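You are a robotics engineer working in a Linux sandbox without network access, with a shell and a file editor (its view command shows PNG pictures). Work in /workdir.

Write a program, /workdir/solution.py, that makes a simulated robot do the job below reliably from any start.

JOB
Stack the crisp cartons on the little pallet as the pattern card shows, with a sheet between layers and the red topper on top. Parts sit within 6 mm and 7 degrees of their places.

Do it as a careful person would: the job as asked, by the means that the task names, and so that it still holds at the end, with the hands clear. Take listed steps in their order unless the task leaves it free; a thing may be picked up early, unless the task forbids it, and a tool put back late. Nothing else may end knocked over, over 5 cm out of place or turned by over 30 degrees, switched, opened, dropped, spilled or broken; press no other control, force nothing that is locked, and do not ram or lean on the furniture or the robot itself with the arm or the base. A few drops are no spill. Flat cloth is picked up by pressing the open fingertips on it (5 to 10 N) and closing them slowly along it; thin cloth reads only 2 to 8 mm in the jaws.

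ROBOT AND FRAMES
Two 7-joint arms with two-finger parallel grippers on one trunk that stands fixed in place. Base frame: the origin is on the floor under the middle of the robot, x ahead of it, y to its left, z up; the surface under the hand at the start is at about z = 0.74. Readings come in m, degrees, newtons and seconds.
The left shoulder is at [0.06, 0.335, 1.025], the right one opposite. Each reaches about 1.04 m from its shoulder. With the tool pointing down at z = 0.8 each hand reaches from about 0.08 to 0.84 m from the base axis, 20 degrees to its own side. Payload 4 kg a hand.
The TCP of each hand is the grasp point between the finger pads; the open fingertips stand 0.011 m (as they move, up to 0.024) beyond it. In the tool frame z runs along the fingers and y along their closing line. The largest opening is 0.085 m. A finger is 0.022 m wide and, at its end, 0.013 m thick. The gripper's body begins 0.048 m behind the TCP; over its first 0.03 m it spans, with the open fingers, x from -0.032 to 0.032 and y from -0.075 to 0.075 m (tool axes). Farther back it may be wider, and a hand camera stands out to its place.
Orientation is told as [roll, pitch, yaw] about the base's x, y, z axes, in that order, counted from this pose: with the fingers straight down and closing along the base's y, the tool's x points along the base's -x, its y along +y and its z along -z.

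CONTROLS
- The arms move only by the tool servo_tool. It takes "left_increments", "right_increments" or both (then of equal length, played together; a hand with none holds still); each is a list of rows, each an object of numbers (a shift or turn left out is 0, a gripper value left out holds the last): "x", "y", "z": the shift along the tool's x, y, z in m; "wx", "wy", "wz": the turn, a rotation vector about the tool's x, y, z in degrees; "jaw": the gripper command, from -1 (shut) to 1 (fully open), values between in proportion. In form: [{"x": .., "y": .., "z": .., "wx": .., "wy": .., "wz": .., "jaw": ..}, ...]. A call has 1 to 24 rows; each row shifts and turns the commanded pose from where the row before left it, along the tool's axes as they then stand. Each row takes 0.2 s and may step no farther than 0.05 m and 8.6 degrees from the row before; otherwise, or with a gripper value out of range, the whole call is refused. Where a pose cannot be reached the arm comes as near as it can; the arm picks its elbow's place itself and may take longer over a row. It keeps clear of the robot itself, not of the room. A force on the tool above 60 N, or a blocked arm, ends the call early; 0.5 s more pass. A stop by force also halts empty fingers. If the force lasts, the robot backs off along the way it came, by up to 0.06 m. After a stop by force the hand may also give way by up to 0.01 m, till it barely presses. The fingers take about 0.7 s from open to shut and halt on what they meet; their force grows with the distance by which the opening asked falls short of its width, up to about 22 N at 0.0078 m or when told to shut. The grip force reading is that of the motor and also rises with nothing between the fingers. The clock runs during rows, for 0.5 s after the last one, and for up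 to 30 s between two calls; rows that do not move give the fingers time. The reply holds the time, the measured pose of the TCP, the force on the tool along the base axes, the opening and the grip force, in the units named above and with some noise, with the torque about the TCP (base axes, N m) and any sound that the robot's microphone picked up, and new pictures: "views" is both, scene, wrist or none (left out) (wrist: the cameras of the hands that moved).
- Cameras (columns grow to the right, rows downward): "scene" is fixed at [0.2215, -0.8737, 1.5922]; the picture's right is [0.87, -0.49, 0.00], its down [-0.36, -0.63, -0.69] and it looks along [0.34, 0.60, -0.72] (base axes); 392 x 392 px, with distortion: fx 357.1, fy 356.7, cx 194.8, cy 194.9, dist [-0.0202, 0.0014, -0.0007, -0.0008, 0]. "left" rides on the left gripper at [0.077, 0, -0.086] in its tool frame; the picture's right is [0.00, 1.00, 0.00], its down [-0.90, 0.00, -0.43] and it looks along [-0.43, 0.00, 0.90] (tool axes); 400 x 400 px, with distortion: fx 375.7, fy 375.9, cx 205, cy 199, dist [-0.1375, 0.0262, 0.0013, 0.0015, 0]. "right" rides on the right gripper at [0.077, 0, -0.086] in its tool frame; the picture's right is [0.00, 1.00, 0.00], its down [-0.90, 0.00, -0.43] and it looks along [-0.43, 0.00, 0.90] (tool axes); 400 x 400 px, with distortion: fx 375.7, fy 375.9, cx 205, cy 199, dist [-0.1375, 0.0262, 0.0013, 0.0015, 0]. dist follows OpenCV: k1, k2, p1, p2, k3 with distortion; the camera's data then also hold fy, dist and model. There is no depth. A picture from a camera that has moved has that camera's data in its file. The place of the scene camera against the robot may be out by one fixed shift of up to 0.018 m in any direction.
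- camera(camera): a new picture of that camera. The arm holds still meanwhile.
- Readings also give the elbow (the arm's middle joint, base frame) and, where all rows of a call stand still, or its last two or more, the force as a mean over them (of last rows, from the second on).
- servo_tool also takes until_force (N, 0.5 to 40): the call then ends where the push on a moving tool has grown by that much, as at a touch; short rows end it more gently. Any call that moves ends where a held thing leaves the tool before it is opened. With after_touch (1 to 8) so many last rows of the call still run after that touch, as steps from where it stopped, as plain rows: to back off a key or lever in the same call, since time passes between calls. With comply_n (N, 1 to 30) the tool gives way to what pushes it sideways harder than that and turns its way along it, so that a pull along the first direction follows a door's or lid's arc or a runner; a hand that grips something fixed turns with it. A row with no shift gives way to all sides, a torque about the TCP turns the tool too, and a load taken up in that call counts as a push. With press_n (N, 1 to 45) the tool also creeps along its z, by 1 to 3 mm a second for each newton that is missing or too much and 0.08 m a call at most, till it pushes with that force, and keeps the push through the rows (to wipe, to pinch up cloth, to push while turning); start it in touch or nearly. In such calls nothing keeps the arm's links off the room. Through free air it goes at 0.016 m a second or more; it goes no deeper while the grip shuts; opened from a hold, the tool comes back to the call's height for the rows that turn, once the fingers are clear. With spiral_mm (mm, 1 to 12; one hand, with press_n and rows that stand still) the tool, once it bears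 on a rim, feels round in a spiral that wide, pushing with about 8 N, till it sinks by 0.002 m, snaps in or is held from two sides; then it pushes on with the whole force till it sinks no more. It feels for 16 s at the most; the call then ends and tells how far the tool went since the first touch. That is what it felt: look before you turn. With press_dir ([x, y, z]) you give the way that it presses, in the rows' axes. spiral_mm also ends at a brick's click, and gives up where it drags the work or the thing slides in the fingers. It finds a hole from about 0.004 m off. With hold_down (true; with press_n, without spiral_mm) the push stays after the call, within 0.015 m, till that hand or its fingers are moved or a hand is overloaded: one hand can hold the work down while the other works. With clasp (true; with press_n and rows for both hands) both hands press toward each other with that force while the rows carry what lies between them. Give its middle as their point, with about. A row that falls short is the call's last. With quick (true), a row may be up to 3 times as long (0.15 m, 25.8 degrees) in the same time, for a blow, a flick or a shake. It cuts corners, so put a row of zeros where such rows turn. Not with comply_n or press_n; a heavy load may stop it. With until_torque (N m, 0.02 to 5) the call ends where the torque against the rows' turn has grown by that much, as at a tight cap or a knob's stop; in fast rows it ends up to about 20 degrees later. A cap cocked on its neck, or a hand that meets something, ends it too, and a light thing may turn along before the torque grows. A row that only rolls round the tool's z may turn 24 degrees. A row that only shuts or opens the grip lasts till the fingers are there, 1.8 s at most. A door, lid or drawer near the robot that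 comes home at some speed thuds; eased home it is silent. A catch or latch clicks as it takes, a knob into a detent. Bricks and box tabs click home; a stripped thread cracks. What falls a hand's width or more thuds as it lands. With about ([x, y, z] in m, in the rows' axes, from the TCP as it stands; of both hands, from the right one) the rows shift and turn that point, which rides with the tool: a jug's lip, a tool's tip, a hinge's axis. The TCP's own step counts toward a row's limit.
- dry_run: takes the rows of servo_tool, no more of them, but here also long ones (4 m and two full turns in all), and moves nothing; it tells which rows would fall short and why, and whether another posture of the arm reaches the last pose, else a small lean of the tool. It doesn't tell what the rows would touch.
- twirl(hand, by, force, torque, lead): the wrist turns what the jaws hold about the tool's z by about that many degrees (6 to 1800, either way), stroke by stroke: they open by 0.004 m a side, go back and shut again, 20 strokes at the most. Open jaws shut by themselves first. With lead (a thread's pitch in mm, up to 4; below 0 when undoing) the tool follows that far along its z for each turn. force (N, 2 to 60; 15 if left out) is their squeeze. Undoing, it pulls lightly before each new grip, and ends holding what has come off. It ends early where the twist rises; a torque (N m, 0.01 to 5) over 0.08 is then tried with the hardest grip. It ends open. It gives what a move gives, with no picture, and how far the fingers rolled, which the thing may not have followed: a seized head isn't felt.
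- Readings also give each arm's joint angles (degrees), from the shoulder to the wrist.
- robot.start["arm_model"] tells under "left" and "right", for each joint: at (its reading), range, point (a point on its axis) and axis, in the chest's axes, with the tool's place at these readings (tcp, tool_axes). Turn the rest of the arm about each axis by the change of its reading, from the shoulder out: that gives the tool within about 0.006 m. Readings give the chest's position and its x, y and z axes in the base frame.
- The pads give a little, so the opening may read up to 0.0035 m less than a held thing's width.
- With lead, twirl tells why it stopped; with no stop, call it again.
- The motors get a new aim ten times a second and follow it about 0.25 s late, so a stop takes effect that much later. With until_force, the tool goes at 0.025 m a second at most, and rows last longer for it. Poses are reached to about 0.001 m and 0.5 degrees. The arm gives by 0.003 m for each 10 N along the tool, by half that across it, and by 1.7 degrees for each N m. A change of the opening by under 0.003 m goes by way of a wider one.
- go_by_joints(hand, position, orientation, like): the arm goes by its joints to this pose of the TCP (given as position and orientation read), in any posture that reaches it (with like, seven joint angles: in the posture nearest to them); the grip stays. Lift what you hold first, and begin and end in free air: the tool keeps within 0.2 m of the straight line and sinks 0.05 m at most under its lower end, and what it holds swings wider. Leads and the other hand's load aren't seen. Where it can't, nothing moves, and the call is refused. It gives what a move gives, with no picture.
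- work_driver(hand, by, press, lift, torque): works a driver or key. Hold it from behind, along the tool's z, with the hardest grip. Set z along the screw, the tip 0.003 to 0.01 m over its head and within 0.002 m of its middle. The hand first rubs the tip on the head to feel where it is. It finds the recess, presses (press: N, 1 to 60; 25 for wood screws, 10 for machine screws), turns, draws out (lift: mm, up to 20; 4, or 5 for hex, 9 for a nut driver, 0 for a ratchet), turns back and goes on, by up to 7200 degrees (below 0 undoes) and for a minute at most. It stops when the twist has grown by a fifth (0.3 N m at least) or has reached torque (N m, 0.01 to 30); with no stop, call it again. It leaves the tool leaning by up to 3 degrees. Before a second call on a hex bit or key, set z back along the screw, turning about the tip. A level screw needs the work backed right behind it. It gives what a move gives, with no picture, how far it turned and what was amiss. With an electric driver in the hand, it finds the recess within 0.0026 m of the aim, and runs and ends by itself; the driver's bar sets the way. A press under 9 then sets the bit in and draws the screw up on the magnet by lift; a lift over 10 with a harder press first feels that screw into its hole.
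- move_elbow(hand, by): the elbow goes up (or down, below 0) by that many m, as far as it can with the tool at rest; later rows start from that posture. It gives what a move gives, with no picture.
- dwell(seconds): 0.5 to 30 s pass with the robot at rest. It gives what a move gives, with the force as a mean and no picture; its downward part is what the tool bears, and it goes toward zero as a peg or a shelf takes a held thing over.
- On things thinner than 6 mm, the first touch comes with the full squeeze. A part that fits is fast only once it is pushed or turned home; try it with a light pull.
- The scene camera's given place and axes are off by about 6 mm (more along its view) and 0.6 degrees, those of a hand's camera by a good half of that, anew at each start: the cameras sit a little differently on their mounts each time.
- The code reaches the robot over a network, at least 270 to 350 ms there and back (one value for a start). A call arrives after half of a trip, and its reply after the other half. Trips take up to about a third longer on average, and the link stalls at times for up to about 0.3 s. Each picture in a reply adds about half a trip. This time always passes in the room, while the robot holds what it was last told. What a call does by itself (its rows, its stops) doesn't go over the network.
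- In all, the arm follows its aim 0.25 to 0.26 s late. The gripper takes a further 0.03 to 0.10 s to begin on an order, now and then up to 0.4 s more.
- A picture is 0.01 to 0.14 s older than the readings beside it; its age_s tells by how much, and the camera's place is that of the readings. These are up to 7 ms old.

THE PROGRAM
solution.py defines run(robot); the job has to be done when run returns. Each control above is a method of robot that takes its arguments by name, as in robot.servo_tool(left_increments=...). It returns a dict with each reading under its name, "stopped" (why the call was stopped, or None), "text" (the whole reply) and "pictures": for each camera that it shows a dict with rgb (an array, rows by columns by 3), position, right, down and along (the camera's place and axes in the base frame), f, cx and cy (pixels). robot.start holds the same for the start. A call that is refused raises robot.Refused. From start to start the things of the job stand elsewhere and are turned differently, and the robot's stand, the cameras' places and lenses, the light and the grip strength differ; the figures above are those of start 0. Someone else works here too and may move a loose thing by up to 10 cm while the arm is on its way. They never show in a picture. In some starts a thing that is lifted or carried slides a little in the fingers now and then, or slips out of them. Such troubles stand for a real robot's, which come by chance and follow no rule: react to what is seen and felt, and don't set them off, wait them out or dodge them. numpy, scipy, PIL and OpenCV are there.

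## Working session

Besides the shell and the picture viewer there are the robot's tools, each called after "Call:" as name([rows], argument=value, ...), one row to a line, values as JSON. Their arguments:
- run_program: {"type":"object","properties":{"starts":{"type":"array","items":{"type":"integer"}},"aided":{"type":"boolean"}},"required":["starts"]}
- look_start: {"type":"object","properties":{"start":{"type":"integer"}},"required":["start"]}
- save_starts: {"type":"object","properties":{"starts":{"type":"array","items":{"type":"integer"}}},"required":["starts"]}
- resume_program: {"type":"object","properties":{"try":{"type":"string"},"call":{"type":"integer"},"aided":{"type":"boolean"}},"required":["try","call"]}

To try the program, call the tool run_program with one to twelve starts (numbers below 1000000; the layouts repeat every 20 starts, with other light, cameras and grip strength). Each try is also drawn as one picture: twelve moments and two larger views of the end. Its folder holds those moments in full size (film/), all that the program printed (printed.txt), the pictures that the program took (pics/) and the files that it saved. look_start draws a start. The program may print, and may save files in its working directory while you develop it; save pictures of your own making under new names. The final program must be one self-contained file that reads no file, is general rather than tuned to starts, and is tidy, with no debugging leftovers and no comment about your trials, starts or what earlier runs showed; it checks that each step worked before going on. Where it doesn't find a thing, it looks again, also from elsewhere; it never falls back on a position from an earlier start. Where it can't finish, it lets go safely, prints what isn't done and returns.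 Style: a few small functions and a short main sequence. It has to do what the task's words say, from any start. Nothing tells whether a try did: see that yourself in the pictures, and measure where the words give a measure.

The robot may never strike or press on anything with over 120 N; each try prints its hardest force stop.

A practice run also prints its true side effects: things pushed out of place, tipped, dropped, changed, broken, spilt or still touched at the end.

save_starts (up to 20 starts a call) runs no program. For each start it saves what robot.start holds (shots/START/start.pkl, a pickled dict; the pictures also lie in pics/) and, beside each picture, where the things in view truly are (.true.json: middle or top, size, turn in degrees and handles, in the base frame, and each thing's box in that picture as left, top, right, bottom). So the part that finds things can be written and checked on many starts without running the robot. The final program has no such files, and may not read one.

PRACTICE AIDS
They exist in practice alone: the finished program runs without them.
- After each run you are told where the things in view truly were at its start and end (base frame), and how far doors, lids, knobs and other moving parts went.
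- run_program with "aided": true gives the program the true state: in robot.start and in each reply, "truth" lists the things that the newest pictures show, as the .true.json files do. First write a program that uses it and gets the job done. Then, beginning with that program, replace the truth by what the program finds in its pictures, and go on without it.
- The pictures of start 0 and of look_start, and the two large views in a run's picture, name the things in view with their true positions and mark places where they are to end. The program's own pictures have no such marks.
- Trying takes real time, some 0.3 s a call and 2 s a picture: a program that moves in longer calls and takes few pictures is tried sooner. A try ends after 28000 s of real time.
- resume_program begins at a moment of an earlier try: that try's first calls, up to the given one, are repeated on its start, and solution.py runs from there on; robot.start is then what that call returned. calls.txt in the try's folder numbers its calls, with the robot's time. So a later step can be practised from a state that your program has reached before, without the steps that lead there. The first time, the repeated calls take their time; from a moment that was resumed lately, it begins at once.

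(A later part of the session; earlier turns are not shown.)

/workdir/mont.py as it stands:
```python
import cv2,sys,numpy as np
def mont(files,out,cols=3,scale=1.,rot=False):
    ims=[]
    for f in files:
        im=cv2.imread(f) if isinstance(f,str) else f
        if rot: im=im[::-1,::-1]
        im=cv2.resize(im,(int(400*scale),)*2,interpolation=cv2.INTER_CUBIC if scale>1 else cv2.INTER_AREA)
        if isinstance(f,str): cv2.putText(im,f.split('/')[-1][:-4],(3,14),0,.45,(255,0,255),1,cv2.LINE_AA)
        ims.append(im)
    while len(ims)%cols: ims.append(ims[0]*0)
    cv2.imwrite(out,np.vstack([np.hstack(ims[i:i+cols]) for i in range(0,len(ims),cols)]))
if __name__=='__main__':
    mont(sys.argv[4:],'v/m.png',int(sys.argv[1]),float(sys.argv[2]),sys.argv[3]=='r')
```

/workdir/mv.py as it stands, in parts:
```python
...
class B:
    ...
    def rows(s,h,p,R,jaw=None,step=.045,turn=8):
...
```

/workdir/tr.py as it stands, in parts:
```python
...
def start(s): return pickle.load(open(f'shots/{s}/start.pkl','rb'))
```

Call:
run_program(starts=[0,1,3,8], aided=true)

```text
start 0: the program ran to its end; ended at 152 s after 82 calls; force stops 0; side effects: none; picture: runs/005_start0/film.png
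truly, at the start (base frame, m): orange crisp carton middle [0.377, 0.033, 0.773], turned -95.0 degrees; orange crisp carton middle [0.486, -0.341, 0.773], turned -89.0 degrees; orange crisp carton middle [0.542, 0.16, 0.773], turned -88.0 degrees; orange crisp carton middle [0.683, 0.047, 0.773], turned -87.0 degrees; tier sheet middle [0.615, -0.18, 0.825], turned -90.0 degrees; green crisp carton middle [0.395, 0.206, 0.773], turned -101.0 degrees; green crisp carton middle [0.561, 0.021, 0.773], turned -85.0 degrees; green crisp carton middle [0.373, -0.51, 0.773], turned -92.0 degrees; green crisp carton middle [0.638, 0.196, 0.773], turned -89.0 degrees; tier sheet middle [0.675, -0.14, 0.825], turned -90.0 degrees; blue crisp carton middle [0.466, 0.03, 0.773], turned -110.0 degrees; blue crisp carton middle [0.391, -0.324, 0.773], turned 116.0 degrees; blue crisp carton middle [0.473, 0.17, 0.773], turned -90.0 degrees; blue crisp carton middle [0.474, -0.504, 0.773], turned -91.0 degrees; display topper middle [0.633, -0.383, 0.775], turned -15.0 degrees; display pallet middle [0.47, -0.16, 0.756], turned -90.0 degrees
truly, at the end (base frame, m): orange crisp carton middle [0.377, 0.033, 0.773], turned -95.0 degrees; orange crisp carton middle [0.488, -0.344, 0.773], turned -90.0 degrees; orange crisp carton middle [0.542, 0.16, 0.773], turned -88.0 degrees; tier sheet middle [0.615, -0.18, 0.825], turned -90.0 degrees; green crisp carton middle [0.395, 0.206, 0.773], turned -101.0 degrees; green crisp carton middle [0.561, 0.021, 0.773], turned -85.0 degrees; green crisp carton middle [0.373, -0.51, 0.773], turned -92.0 degrees; tier sheet middle [0.675, -0.14, 0.825], turned -90.0 degrees; blue crisp carton middle [0.466, 0.03, 0.773], turned -110.0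 degrees; blue crisp carton middle [0.391, -0.324, 0.773], turned 116.0 degrees; blue crisp carton middle [0.473, 0.17, 0.773], turned -90.0 degrees; blue crisp carton middle [0.474, -0.504, 0.773], turned -91.0 degrees; display topper middle [0.633, -0.383, 0.775], turned -15.0 degrees; display pallet middle [0.47, -0.16, 0.756], turned -90.0 degrees; leaflet middle [0.881, -0.475, 0.873], turned -95.0 degrees
0.049 0.0499 0.0499 [1.3, 2.0, 0.6] None [0.15, -0.09, -0.43] [0.487, -0.341, 0.827] 2 [0.792, 0.862] [0.4873, -0.3586, 0.8496]
0.048 0.0495 0.0495 [3.9, 3.0, 3.4] None [0.11, -0.13, -0.28] [0.487, -0.341, 0.826] 0 [0.793, 0.859] [0.4874, -0.3592, 0.851]
0.047 0.0494 0.0494 [3.9, 3.7, 3.2] None [0.07, 0.06, -0.49] [0.487, -0.342, 0.826] 0 [0.792, 0.859] [0.4874, -0.3594, 0.85]
0.046 0.0494 0.0494 [6.1, 5.9, 5.8] None [-0.03, 0.03, -0.38] [0.484, -0.343, 0.828] 0 [0.795, 0.861] [0.4845, -0.3615, 0.8527]
0.045 0.0492 0.0492 [7.9, 7.8, 7.7] None [-0.01, 0.11, -0.34] [0.485, -0.343, 0.829] 0 [0.796, 0.862] [0.4853, -0.3599, 0.8508]
0.044 0.0492 0.0492 [9.8, 10.4, 9.8] None [0.09, 0.07, -0.43] [0.488, -0.343, 0.826] 1 [0.793, 0.859] [0.4882, -0.3609, 0.8505]
0.043 0.0486 0.0486 [12.6, 12.2, 12.7] None [0.02, 0.0, -0.39] [0.489, -0.344, 0.827] 0 [0.794, 0.861] [0.4889, -0.3619, 0.8503]
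0.042 0.0492 0.0483 [14.9, 14.3, 14.5] None [0.07, 0.02, -0.48] [0.488, -0.344, 0.828] 0 [0.795, 0.861] [0.4882, -0.36, 0.8497]

start 1: the program ran to its end; ended at 152 s after 82 calls; force stops 0; side effects: none; picture: runs/005_start1/film.png
truly, at the start (base frame, m): orange crisp carton middle [0.287, 0.019, 0.773], turned -98.0 degrees; orange crisp carton middle [0.362, -0.361, 0.773], turned -89.0 degrees; orange crisp carton middle [0.443, 0.213, 0.773], turned -86.0 degrees; orange crisp carton middle [0.534, 0.036, 0.773], turned -87.0 degrees; tier sheet middle [0.515, -0.18, 0.825], turned -90.0 degrees; green crisp carton middle [0.275, 0.214, 0.773], turned -103.0 degrees; green crisp carton middle [0.45, 0.085, 0.773], turned -88.0 degrees; green crisp carton middle [0.291, -0.533, 0.773], turned -77.0 degrees; green crisp carton middle [0.526, 0.203, 0.773], turned -99.0 degrees; tier sheet middle [0.575, -0.14, 0.825], turned -90.0 degrees; blue crisp carton middle [0.364, 0.045, 0.773], turned -89.0 degrees; blue crisp carton middle [0.284, -0.358, 0.773], turned -101.0 degrees; blue crisp carton middle [0.366, 0.182, 0.773], turned -84.0 degrees; blue crisp carton middle [0.384, -0.534, 0.773], turned -95.0 degrees; display topper middle [0.548, -0.433, 0.775], turned -98.0 degrees; display pallet middle [0.37, -0.16, 0.756], turned -90.0 degrees
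truly, at the end (base frame, m): orange crisp carton middle [0.287, 0.019, 0.773], turned -98.0 degrees; orange crisp carton middle [0.362, -0.364, 0.773], turned -89.0 degrees; orange crisp carton middle [0.443, 0.213, 0.773], turned -86.0 degrees; orange crisp carton middle [0.534, 0.036, 0.773], turned -87.0 degrees; tier sheet middle [0.515, -0.18, 0.825], turned -90.0 degrees; green crisp carton middle [0.275, 0.214, 0.773], turned -103.0 degrees; green crisp carton middle [0.45, 0.085, 0.773], turned -88.0 degrees; green crisp carton middle [0.291, -0.533, 0.773], turned -77.0 degrees; green crisp carton middle [0.526, 0.203, 0.773], turned -99.0 degrees; tier sheet middle [0.575, -0.14, 0.825], turned -90.0 degrees; blue crisp carton middle [0.364, 0.045, 0.773], turned -89.0 degrees; blue crisp carton middle [0.284, -0.358, 0.773], turned -101.0 degrees; blue crisp carton middle [0.366, 0.182, 0.773], turned -84.0 degrees; blue crisp carton middle [0.384, -0.534, 0.773], turned -95.0 degrees; display topper middle [0.548, -0.433, 0.775], turned -98.0 degrees; display pallet middle [0.37, -0.16, 0.756], turned -90.0 degrees
0.049 0.05 0.05 [1.2, 1.1, 0.6] None [0.18, -0.1, -0.54] [0.363, -0.362, 0.825] 2 [0.79, 0.86] [0.3637, -0.3781, 0.8505]
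0.048 0.0497 0.0497 [3.5, 3.7, 4.3] None [0.09, 0.03, -0.43] [0.363, -0.363, 0.825] 0 [0.792, 0.858] [0.3634, -0.3801, 0.8487]
0.047 0.0496 0.0496 [4.9, 5.2, 4.6] None [-0.2, 0.01, -0.17] [0.362, -0.362, 0.827] 0 [0.794, 0.86] [0.3625, -0.3809, 0.8504]
0.046 0.0491 0.0491 [6.8, 6.6, 6.5] None [-0.02, -0.13, -0.37] [0.362, -0.36, 0.826] 0 [0.793, 0.859] [0.3622, -0.3777, 0.8502]
0.045 0.049 0.049 [8.9, 9.1, 8.9] None [-0.07, 0.03, -0.29] [0.361, -0.36, 0.828] 0 [0.795, 0.861] [0.3621, -0.3778, 0.8513]
0.044 0.0488 0.0488 [11.4, 11.8, 11.6] None [0.14, -0.15, -0.51] [0.363, -0.359, 0.826] 0 [0.793, 0.859] [0.363, -0.3778, 0.8502]
0.043 0.0484 0.0481 [12.8, 0.2, 14.0] None [0.11, 0.14, -0.41] [0.363, -0.362, 0.824] 6 [0.785, 0.862] [0.3628, -0.3792, 0.8503]
0.042 0.048 0.048 [13.8, 13.4, 13.7] None [-0.02, 0.01, -0.33] [0.363, -0.362, 0.827] 2 [0.793, 0.862] [0.3631, -0.3784, 0.8534]

start 3: the program ran to its end; ended at 156 s after 82 calls; force stops 0; side effects: none; picture: runs/005_start3/film.png
truly, at the start (base frame, m): orange crisp carton middle [0.326, -0.032, 0.773], turned -56.0 degrees; orange crisp carton middle [0.416, -0.4, 0.773], turned -82.0 degrees; orange crisp carton middle [0.496, 0.183, 0.773], turned -92.0 degrees; orange crisp carton middle [0.62, -0.018, 0.773], turned -83.0 degrees; tier sheet middle [0.565, -0.23, 0.825], turned -90.0 degrees; green crisp carton middle [0.343, 0.103, 0.773], turned -104.0 degrees; green crisp carton middle [0.511, 0.024, 0.773], turned -77.0 degrees; green crisp carton middle [0.347, -0.543, 0.773], turned -95.0 degrees; green crisp carton middle [0.611, 0.161, 0.773], turned -110.0 degrees; tier sheet middle [0.625, -0.19, 0.825], turned -90.0 degrees; blue crisp carton middle [0.427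, -0.013, 0.773], turned -83.0 degrees; blue crisp carton middle [0.325, -0.386, 0.773], turned -86.0 degrees; blue crisp carton middle [0.425, 0.124, 0.773], turned -93.0 degrees; blue crisp carton middle [0.426, -0.579, 0.773], turned -84.0 degrees; display topper middle [0.563, -0.489, 0.775], turned -91.0 degrees; display pallet middle [0.42, -0.21, 0.756], turned -90.0 degrees
truly, at the end (base frame, m): orange crisp carton middle [0.326, -0.032, 0.773], turned -56.0 degrees; orange crisp carton middle [0.417, -0.407, 0.773], turned -82.0 degrees; orange crisp carton middle [0.496, 0.183, 0.773], turned -92.0 degrees; orange crisp carton middle [0.62, -0.018, 0.773], turned -83.0 degrees; tier sheet middle [0.565, -0.23, 0.825], turned -90.0 degrees; green crisp carton middle [0.343, 0.103, 0.773], turned -104.0 degrees; green crisp carton middle [0.511, 0.024, 0.773], turned -77.0 degrees; green crisp carton middle [0.347, -0.543, 0.773], turned -95.0 degrees; green crisp carton middle [0.611, 0.161, 0.773], turned -110.0 degrees; tier sheet middle [0.625, -0.19, 0.825], turned -90.0 degrees; blue crisp carton middle [0.427, -0.013, 0.773], turned -83.0 degrees; blue crisp carton middle [0.325, -0.386, 0.773], turned -86.0 degrees; blue crisp carton middle [0.425, 0.124, 0.773], turned -93.0 degrees; blue crisp carton middle [0.426, -0.579, 0.773], turned -84.0 degrees; display topper middle [0.563, -0.489, 0.775], turned -91.0 degrees; display pallet middle [0.42, -0.21, 0.756], turned -90.0 degrees
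0.049 0.0501 0.0501 [0.9, 0.5, 1.4] None [0.15, 0.0, -0.33] [0.415, -0.4, 0.828] 0 [0.795, 0.861] [0.4175, -0.4177, 0.8506]
0.048 0.0495 0.0495 [2.6, 3.0, 3.5] None [0.02, 0.03, -0.43] [0.415, -0.403, 0.827] 0 [0.794, 0.861] [0.4178, -0.4213, 0.8499]
0.047 0.0496 0.0496 [4.2, 3.5, 4.0] None [0.02, -0.01, -0.49] [0.415, -0.401, 0.825] 4 [0.788, 0.862] [0.4184, -0.4183, 0.8524]
0.046 0.0492 0.0492 [6.7, 6.7, 6.5] None [0.1, -0.05, -0.38] [0.415, -0.402, 0.827] 0 [0.794, 0.86] [0.4176, -0.4202, 0.8504]
0.045 0.0491 0.0489 [10.2, 10.7, 10.8] None [0.03, 0.19, -0.34] [0.418, -0.405, 0.817] 16 [0.771, 0.863] [0.4202, -0.4203, 0.8502]
0.044 0.0487 0.0487 [12.3, 12.4, 11.7] None [0.14, 0.02, -0.5] [0.42, -0.407, 0.828] 0 [0.794, 0.861] [0.4226, -0.4246, 0.8502]
0.043 0.0487 0.0487 [12.9, 12.8, 12.7] None [0.05, 0.04, -0.46] [0.417, -0.409, 0.827] 0 [0.794, 0.86] [0.42, -0.4277, 0.8513]
0.042 0.0484 0.0484 [16.7, 16.5, 16.7] None [0.03, 0.01, -0.46] [0.417, -0.408, 0.827] 0 [0.794, 0.86] [0.4194, -0.4249, 0.8506]

start 8: the program ran to its end; ended at 150 s after 82 calls; force stops 0; side effects: none; picture: runs/005_start8/film.png
truly, at the start (base frame, m): orange crisp carton middle [0.292, 0.025, 0.773], turned -86.0 degrees; orange crisp carton middle [0.367, -0.341, 0.773], turned -84.0 degrees; orange crisp carton middle [0.456, 0.168, 0.773], turned -98.0 degrees; orange crisp carton middle [0.543, 0.018, 0.773], turned -88.0 degrees; tier sheet middle [0.515, -0.18, 0.825], turned -90.0 degrees; green crisp carton middle [0.272, 0.211, 0.773], turned -98.0 degrees; green crisp carton middle [0.459, 0.033, 0.773], turned 98.0 degrees; green crisp carton middle [0.271, -0.472, 0.773], turned -87.0 degrees; green crisp carton middle [0.556, 0.19, 0.773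], turned -107.0 degrees; tier sheet middle [0.575, -0.14, 0.825], turned -90.0 degrees; blue crisp carton middle [0.369, 0.044, 0.773], turned -95.0 degrees; blue crisp carton middle [0.271, -0.326, 0.773], turned -98.0 degrees; blue crisp carton middle [0.367, 0.197, 0.773], turned -74.0 degrees; blue crisp carton middle [0.361, -0.501, 0.773], turned -95.0 degrees; display topper middle [0.518, -0.429, 0.775], turned -88.0 degrees; display pallet middle [0.37, -0.16, 0.756], turned -90.0 degrees
truly, at the end (base frame, m): orange crisp carton middle [0.292, 0.025, 0.773], turned -86.0 degrees; orange crisp carton middle [0.366, -0.348, 0.773], turned -84.0 degrees; orange crisp carton middle [0.456, 0.168, 0.773], turned -98.0 degrees; tier sheet middle [0.515, -0.18, 0.825], turned -90.0 degrees; green crisp carton middle [0.272, 0.211, 0.773], turned -98.0 degrees; green crisp carton middle [0.459, 0.033, 0.773], turned 98.0 degrees; green crisp carton middle [0.271, -0.472, 0.773], turned -87.0 degrees; green crisp carton middle [0.556, 0.19, 0.773], turned -107.0 degrees; tier sheet middle [0.575, -0.14, 0.825], turned -90.0 degrees; blue crisp carton middle [0.369, 0.044, 0.773], turned -95.0 degrees; blue crisp carton middle [0.271, -0.326, 0.773], turned -98.0 degrees; blue crisp carton middle [0.367, 0.197, 0.773], turned -74.0 degrees; blue crisp carton middle [0.361, -0.501, 0.773], turned -95.0 degrees; display topper middle [0.518, -0.429, 0.775], turned -88.0 degrees; display pallet middle [0.37, -0.16, 0.756], turned -90.0 degrees; leaflet middle [0.764, -0.42, 0.873], turned -79.0 degrees
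0.049 0.05 0.0495 [1.1, 1.5, 1.1] None [0.15, -0.11, -0.6] [0.364, -0.341, 0.824] 3 [0.788, 0.859] [0.3656, -0.3582, 0.8485]
0.048 0.0497 0.0497 [4.2, 3.8, 3.6] None [-0.22, 0.14, -0.37] [0.367, -0.345, 0.827] 0 [0.794, 0.861] [0.3686, -0.3624, 0.8516]
0.047 0.0497 0.0497 [4.9, 3.9, 4.1] None [-0.14, -0.06, -0.26] [0.368, -0.346, 0.825] 0 [0.792, 0.858] [0.3695, -0.3636, 0.8478]
0.046 0.0491 0.0491 [6.0, 6.4, 6.6] None [0.0, 0.0, -0.4] [0.367, -0.347, 0.826] 0 [0.793, 0.859] [0.3684, -0.3622, 0.8501]
0.045 0.0492 0.0492 [8.7, 9.4, 9.2] None [0.12, -0.04, -0.38] [0.365, -0.345, 0.828] 0 [0.795, 0.861] [0.3668, -0.3641, 0.8503]
0.044 0.0488 0.0488 [11.1, 10.7, 10.8] None [0.03, 0.04, -0.33] [0.366, -0.347, 0.828] 0 [0.794, 0.861] [0.3683, -0.3634, 0.8497]
0.043 0.0486 0.0486 [11.7, 10.9, 11.6] None [0.04, 0.13, -0.27] [0.369, -0.348, 0.827] 0 [0.793, 0.86] [0.3707, -0.3623, 0.8509]
0.042 0.0479 0.0479 [12.4, 12.2, 11.6] None [0.06, 0.12, -0.35] [0.366, -0.349, 0.824] 0 [0.791, 0.857] [0.3679, -0.367, 0.8491]
```

```bash
cd /workdir; cat > solution.py <<'E'
import numpy as np, pickle, time
from scipy.spatial.transform import Rotation as Rot
DOWN=np.diag([-1.,1,-1])
SH={'left':np.array([.06,.335,1.025]),'right':np.array([.06,-.335,1.025])}
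CAM=np.array([.077,0,-.086]); ALONG=np.array([-.43,0,.903])
def rot(p): return Rot.from_euler('xyz',p[3:],degrees=True).as_matrix()@DOWN
def wound(h,p):
    p=np.array(p,float); d=p[:3]-.31*rot(p)[:,2]-SH[h]; az=np.degrees(np.arctan2(d[1],d[0]))
    p[5]=az+(p[5]-az)%360
    return p
class B:
    def __init__(s,robot): s.r=robot; s.last=robot.start; s.log=[]
    def pose(s,h): return np.array(s.last[h+'_position']+s.last[h+'_orientation'])
    def go(s,h,goal,views='none',tag=''):
        a=wound(h,s.pose(h)); b=wound(h,goal)
        n=int(max(1,np.ceil(np.linalg.norm(b[:3]-a[:3])/.045),np.ceil(np.abs(b[3:]-a[3:]).sum()/8)))
        P=np.linspace(a,b,n+1); rows=[]
        for p,q in zip(P,P[1:]):
            R=rot(p); rows.append(dict(zip(['x','y','z','wx','wy','wz'],map(float,[*(R.T@(q[:3]-p[:3])),*Rot.from_matrix(R.T@rot(q)).as_rotvec(degrees=True)]))))
        if views!='none': rows+=[{'x':0}]*2
        for i in range(0,len(rows),24):
            s.last=s.r.servo_tool(**{h+'_increments':rows[i:i+24]},views=views if i+24>=len(rows) else 'none')
        s.log.append((tag,h,s.last))
        e=s.pose(h)[:3]-b[:3]
        if tag or np.linalg.norm(e)>.005 or s.last['stopped']: print(tag,h,np.round(b,3),np.round(e*1e3,1),np.round(Rot.from_matrix(rot(s.pose(h))@rot(b).T).as_rotvec(degrees=True),2),s.last['stopped'],s.last[h+'_joint angles'])
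def eye(t,yaw,pitch,d):
    p=np.array([0,0,0,0,pitch,yaw],float); p[:3]=np.array([*t,.78])-rot(p)@(CAM+d*ALONG); return p
V={'left':[((.52,.10),90,0,.40),((.40,.26),130,25,.48),((.56,.24),180,25,.48),((.38,.06),180,25,.48),((.55,.0),225,25,.46),((.45,.05),270,0,.40)],
   'right':[((.50,-.22),-90,0,.42),((.40,-.52),-130,25,.48),((.56,-.50),-180,25,.48),((.38,-.30),-180,25,.48),((.52,-.16),-225,25,.46),((.45,-.25),-270,0,.40)]}
PARK={'left':[.32,.55,1.12,0,0,200],'right':[.32,-.62,1.12,0,0,-220]}
def run(robot):
    b=B(robot); t=time.time()
    pal=[t for t in robot.start['truth'] if 'pallet' in t['name']][0]['centre']
    p=b.pose('left'); b.go('left',[pal[0]+.12,pal[1]+.3,1.13,0,-22,0],views='wrist'); b.log[-1]=('card',)+b.log[-1][1:]
    b.go('left',[.32,.55,1.12,0,0,90])
    for h in ['right','left']:
        for v in V[h]: b.go(h,eye(*v),views='wrist')
        if h=='right':
            for yaw in (-270,-90): b.go(h,eye(pal[:2],yaw,8,.27),views='wrist')
            g=[.42,-.2,1.0,0,0,-120]
            for i in range(4): b.go(h,g,tag='s')
        b.go(h,PARK[h])
    pickle.dump(b.log,open('log.pkl','wb')); print('real',time.time()-t)
E
```

```text
(no output)
```

Call:
run_program(starts=[0,13], aided=true)

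```text
start 0: the program ran to its end; ended at 65 s after 23 calls; force stops 0; side effects: none; picture: runs/006_start0/film.png
truly, at the start (base frame, m): orange crisp carton middle [0.377, 0.033, 0.773], turned -95.0 degrees; orange crisp carton middle [0.486, -0.341, 0.773], turned -89.0 degrees; orange crisp carton middle [0.542, 0.16, 0.773], turned -88.0 degrees; orange crisp carton middle [0.683, 0.047, 0.773], turned -87.0 degrees; tier sheet middle [0.615, -0.18, 0.825], turned -90.0 degrees; green crisp carton middle [0.395, 0.206, 0.773], turned -101.0 degrees; green crisp carton middle [0.561, 0.021, 0.773], turned -85.0 degrees; green crisp carton middle [0.373, -0.51, 0.773], turned -92.0 degrees; green crisp carton middle [0.638, 0.196, 0.773], turned -89.0 degrees; tier sheet middle [0.675, -0.14, 0.825], turned -90.0 degrees; blue crisp carton middle [0.466, 0.03, 0.773], turned -110.0 degrees; blue crisp carton middle [0.391, -0.324, 0.773], turned 116.0 degrees; blue crisp carton middle [0.473, 0.17, 0.773], turned -90.0 degrees; blue crisp carton middle [0.474, -0.504, 0.773], turned -91.0 degrees; display topper middle [0.633, -0.383, 0.775], turned -15.0 degrees; display pallet middle [0.47, -0.16, 0.756], turned -90.0 degrees
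truly, at the end (base frame, m): orange crisp carton middle [0.377, 0.033, 0.773], turned -95.0 degrees; orange crisp carton middle [0.486, -0.341, 0.773], turned -89.0 degrees; orange crisp carton middle [0.542, 0.16, 0.773], turned -88.0 degrees; orange crisp carton middle [0.683, 0.047, 0.773], turned -87.0 degrees; tier sheet middle [0.615, -0.18, 0.825], turned -90.0 degrees; green crisp carton middle [0.395, 0.206, 0.773], turned -101.0 degrees; green crisp carton middle [0.561, 0.021, 0.773], turned -85.0 degrees; green crisp carton middle [0.373, -0.51, 0.773], turned -92.0 degrees; green crisp carton middle [0.638, 0.196, 0.773], turned -89.0 degrees; tier sheet middle [0.675, -0.14, 0.825], turned -90.0 degrees; blue crisp carton middle [0.466, 0.03, 0.773], turned -110.0 degrees; blue crisp carton middle [0.391, -0.324, 0.773], turned 116.0 degrees; blue crisp carton middle [0.473, 0.17, 0.773], turned -90.0 degrees; blue crisp carton middle [0.474, -0.504, 0.773], turned -91.0 degrees; display topper middle [0.633, -0.383, 0.775], turned -15.0 degrees
s right [ 4.2e-01 -2.0e-01  1.0e+00  0.0e+00  0.0e+00  2.4e+02] [-1.4  1.1 -0.3] [ 0.43 -0.25 -0.2 ] None [-31.9, 36.5, -83.8, 99.5, 37.0, 78.2, 0.9]
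s right [ 4.2e-01 -2.0e-01  1.0e+00  0.0e+00  0.0e+00  2.4e+02] [ 0.5 -0.5 -0.5] [ 0.05  0.09 -0.1 ] None [-31.3, 36.7, -83.2, 98.9, 37.1, 78.9, 1.3]
s right [ 4.2e-01 -2.0e-01  1.0e+00  0.0e+00  0.0e+00  2.4e+02] [ 0.5 -0.4  0.5] [ 0.05  0.09 -0.1 ] None [-31.3, 36.7, -83.3, 98.7, 37.1, 79.1, 1.3]
s right [ 4.2e-01 -2.0e-01  1.0e+00  0.0e+00  0.0e+00  2.4e+02] [-0.3  0.3  0.6] [ 0.05  0.09 -0.1 ] None [-31.3, 36.6, -83.4, 98.8, 37.0, 79.0, 1.2]
real 57.45250654220581

start 13: the program ran to its end; ended at 67 s after 23 calls; force stops 0; side effects: none; picture: runs/006_start13/film.png
truly, at the start (base frame, m): orange crisp carton middle [0.381, 0.097, 0.773], turned -97.0 degrees; orange crisp carton middle [0.471, -0.283, 0.773], turned -89.0 degrees; orange crisp carton middle [0.563, 0.217, 0.773], turned -94.0 degrees; orange crisp carton middle [0.629, 0.077, 0.773], turned -93.0 degrees; tier sheet middle [0.615, -0.13, 0.825], turned -90.0 degrees; green crisp carton middle [0.373, 0.256, 0.773], turned -84.0 degrees; green crisp carton middle [0.552, 0.069, 0.773], turned -89.0 degrees; green crisp carton middle [0.387, -0.392, 0.773], turned -93.0 degrees; green crisp carton middle [0.655, 0.209, 0.773], turned -93.0 degrees; tier sheet middle [0.675, -0.09, 0.825], turned -90.0 degrees; blue crisp carton middle [0.472, 0.098, 0.773], turned -82.0 degrees; blue crisp carton middle [0.374, -0.295, 0.773], turned -176.0 degrees; blue crisp carton middle [0.472, 0.253, 0.773], turned -88.0 degrees; blue crisp carton middle [0.483, -0.434, 0.773], turned -90.0 degrees; display topper middle [0.618, -0.343, 0.775], turned -88.0 degrees; display pallet middle [0.47, -0.11, 0.756], turned -90.0 degrees
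truly, at the end (base frame, m): orange crisp carton middle [0.381, 0.097, 0.773], turned -97.0 degrees; orange crisp carton middle [0.471, -0.283, 0.773], turned -89.0 degrees; orange crisp carton middle [0.563, 0.217, 0.773], turned -94.0 degrees; orange crisp carton middle [0.629, 0.077, 0.773], turned -93.0 degrees; tier sheet middle [0.615, -0.13, 0.825], turned -90.0 degrees; green crisp carton middle [0.373, 0.256, 0.773], turned -84.0 degrees; green crisp carton middle [0.552, 0.069, 0.773], turned -89.0 degrees; green crisp carton middle [0.387, -0.392, 0.773], turned -93.0 degrees; green crisp carton middle [0.655, 0.209, 0.773], turned -93.0 degrees; tier sheet middle [0.675, -0.09, 0.825], turned -90.0 degrees; blue crisp carton middle [0.472, 0.098, 0.773], turned -82.0 degrees; blue crisp carton middle [0.374, -0.295, 0.773], turned -176.0 degrees; blue crisp carton middle [0.472, 0.253, 0.773], turned -88.0 degrees; blue crisp carton middle [0.483, -0.434, 0.773], turned -90.0 degrees; display topper middle [0.618, -0.343, 0.775], turned -88.0 degrees
 right [  0.35  -0.3    1.15   0.    25.   180.  ] [3.7 3.3 2.2] [-0.18 -0.    0.12] None [-15.2, -21.4, -14.5, 107.7, -5.7, 68.1, 1.6]
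 right [  0.499  -0.139   1.13    0.     25.    135.   ] [-0.9 -4.7 -3.3] [ 0.02  0.4  -0.23] None [8.7, 24.8, -48.5, 73.6, 42.6, 93.8, -99.1]
s right [ 4.2e-01 -2.0e-01  1.0e+00  0.0e+00  0.0e+00  2.4e+02] [-0.7 -0.5  0.8] [ 0.26 -0.15 -0.3 ] None [-32.0, 40.2, -88.4, 99.1, 40.7, 81.7, -3.0]
s right [ 4.2e-01 -2.0e-01  1.0e+00  0.0e+00  0.0e+00  2.4e+02] [ 0.2  0.6 -0.2] [-0.16  0.32 -0.2 ] None [-31.0, 40.5, -87.6, 98.5, 40.7, 82.3, -2.9]
s right [ 4.2e-01 -2.0e-01  1.0e+00  0.0e+00  0.0e+00  2.4e+02] [ 0.1  0.2 -0.1] [0.14 0.04 0.3 ] None [-31.6, 40.4, -88.1, 99.0, 40.8, 81.9, -2.5]
s right [ 4.2e-01 -2.0e-01  1.0e+00  0.0e+00  0.0e+00  2.4e+02] [ 0.   0.1 -0.2] [-0.2  -0.35 -0.2 ] None [-31.4, 40.0, -87.9, 99.2, 40.9, 81.7, -3.1]
real 58.91154217720032
```

```bash
cd /workdir; python3 mont.py 4 1 n $(ls runs/006_start0/pics/*.png | grep -v 000_)
```

```text
(no output)
```

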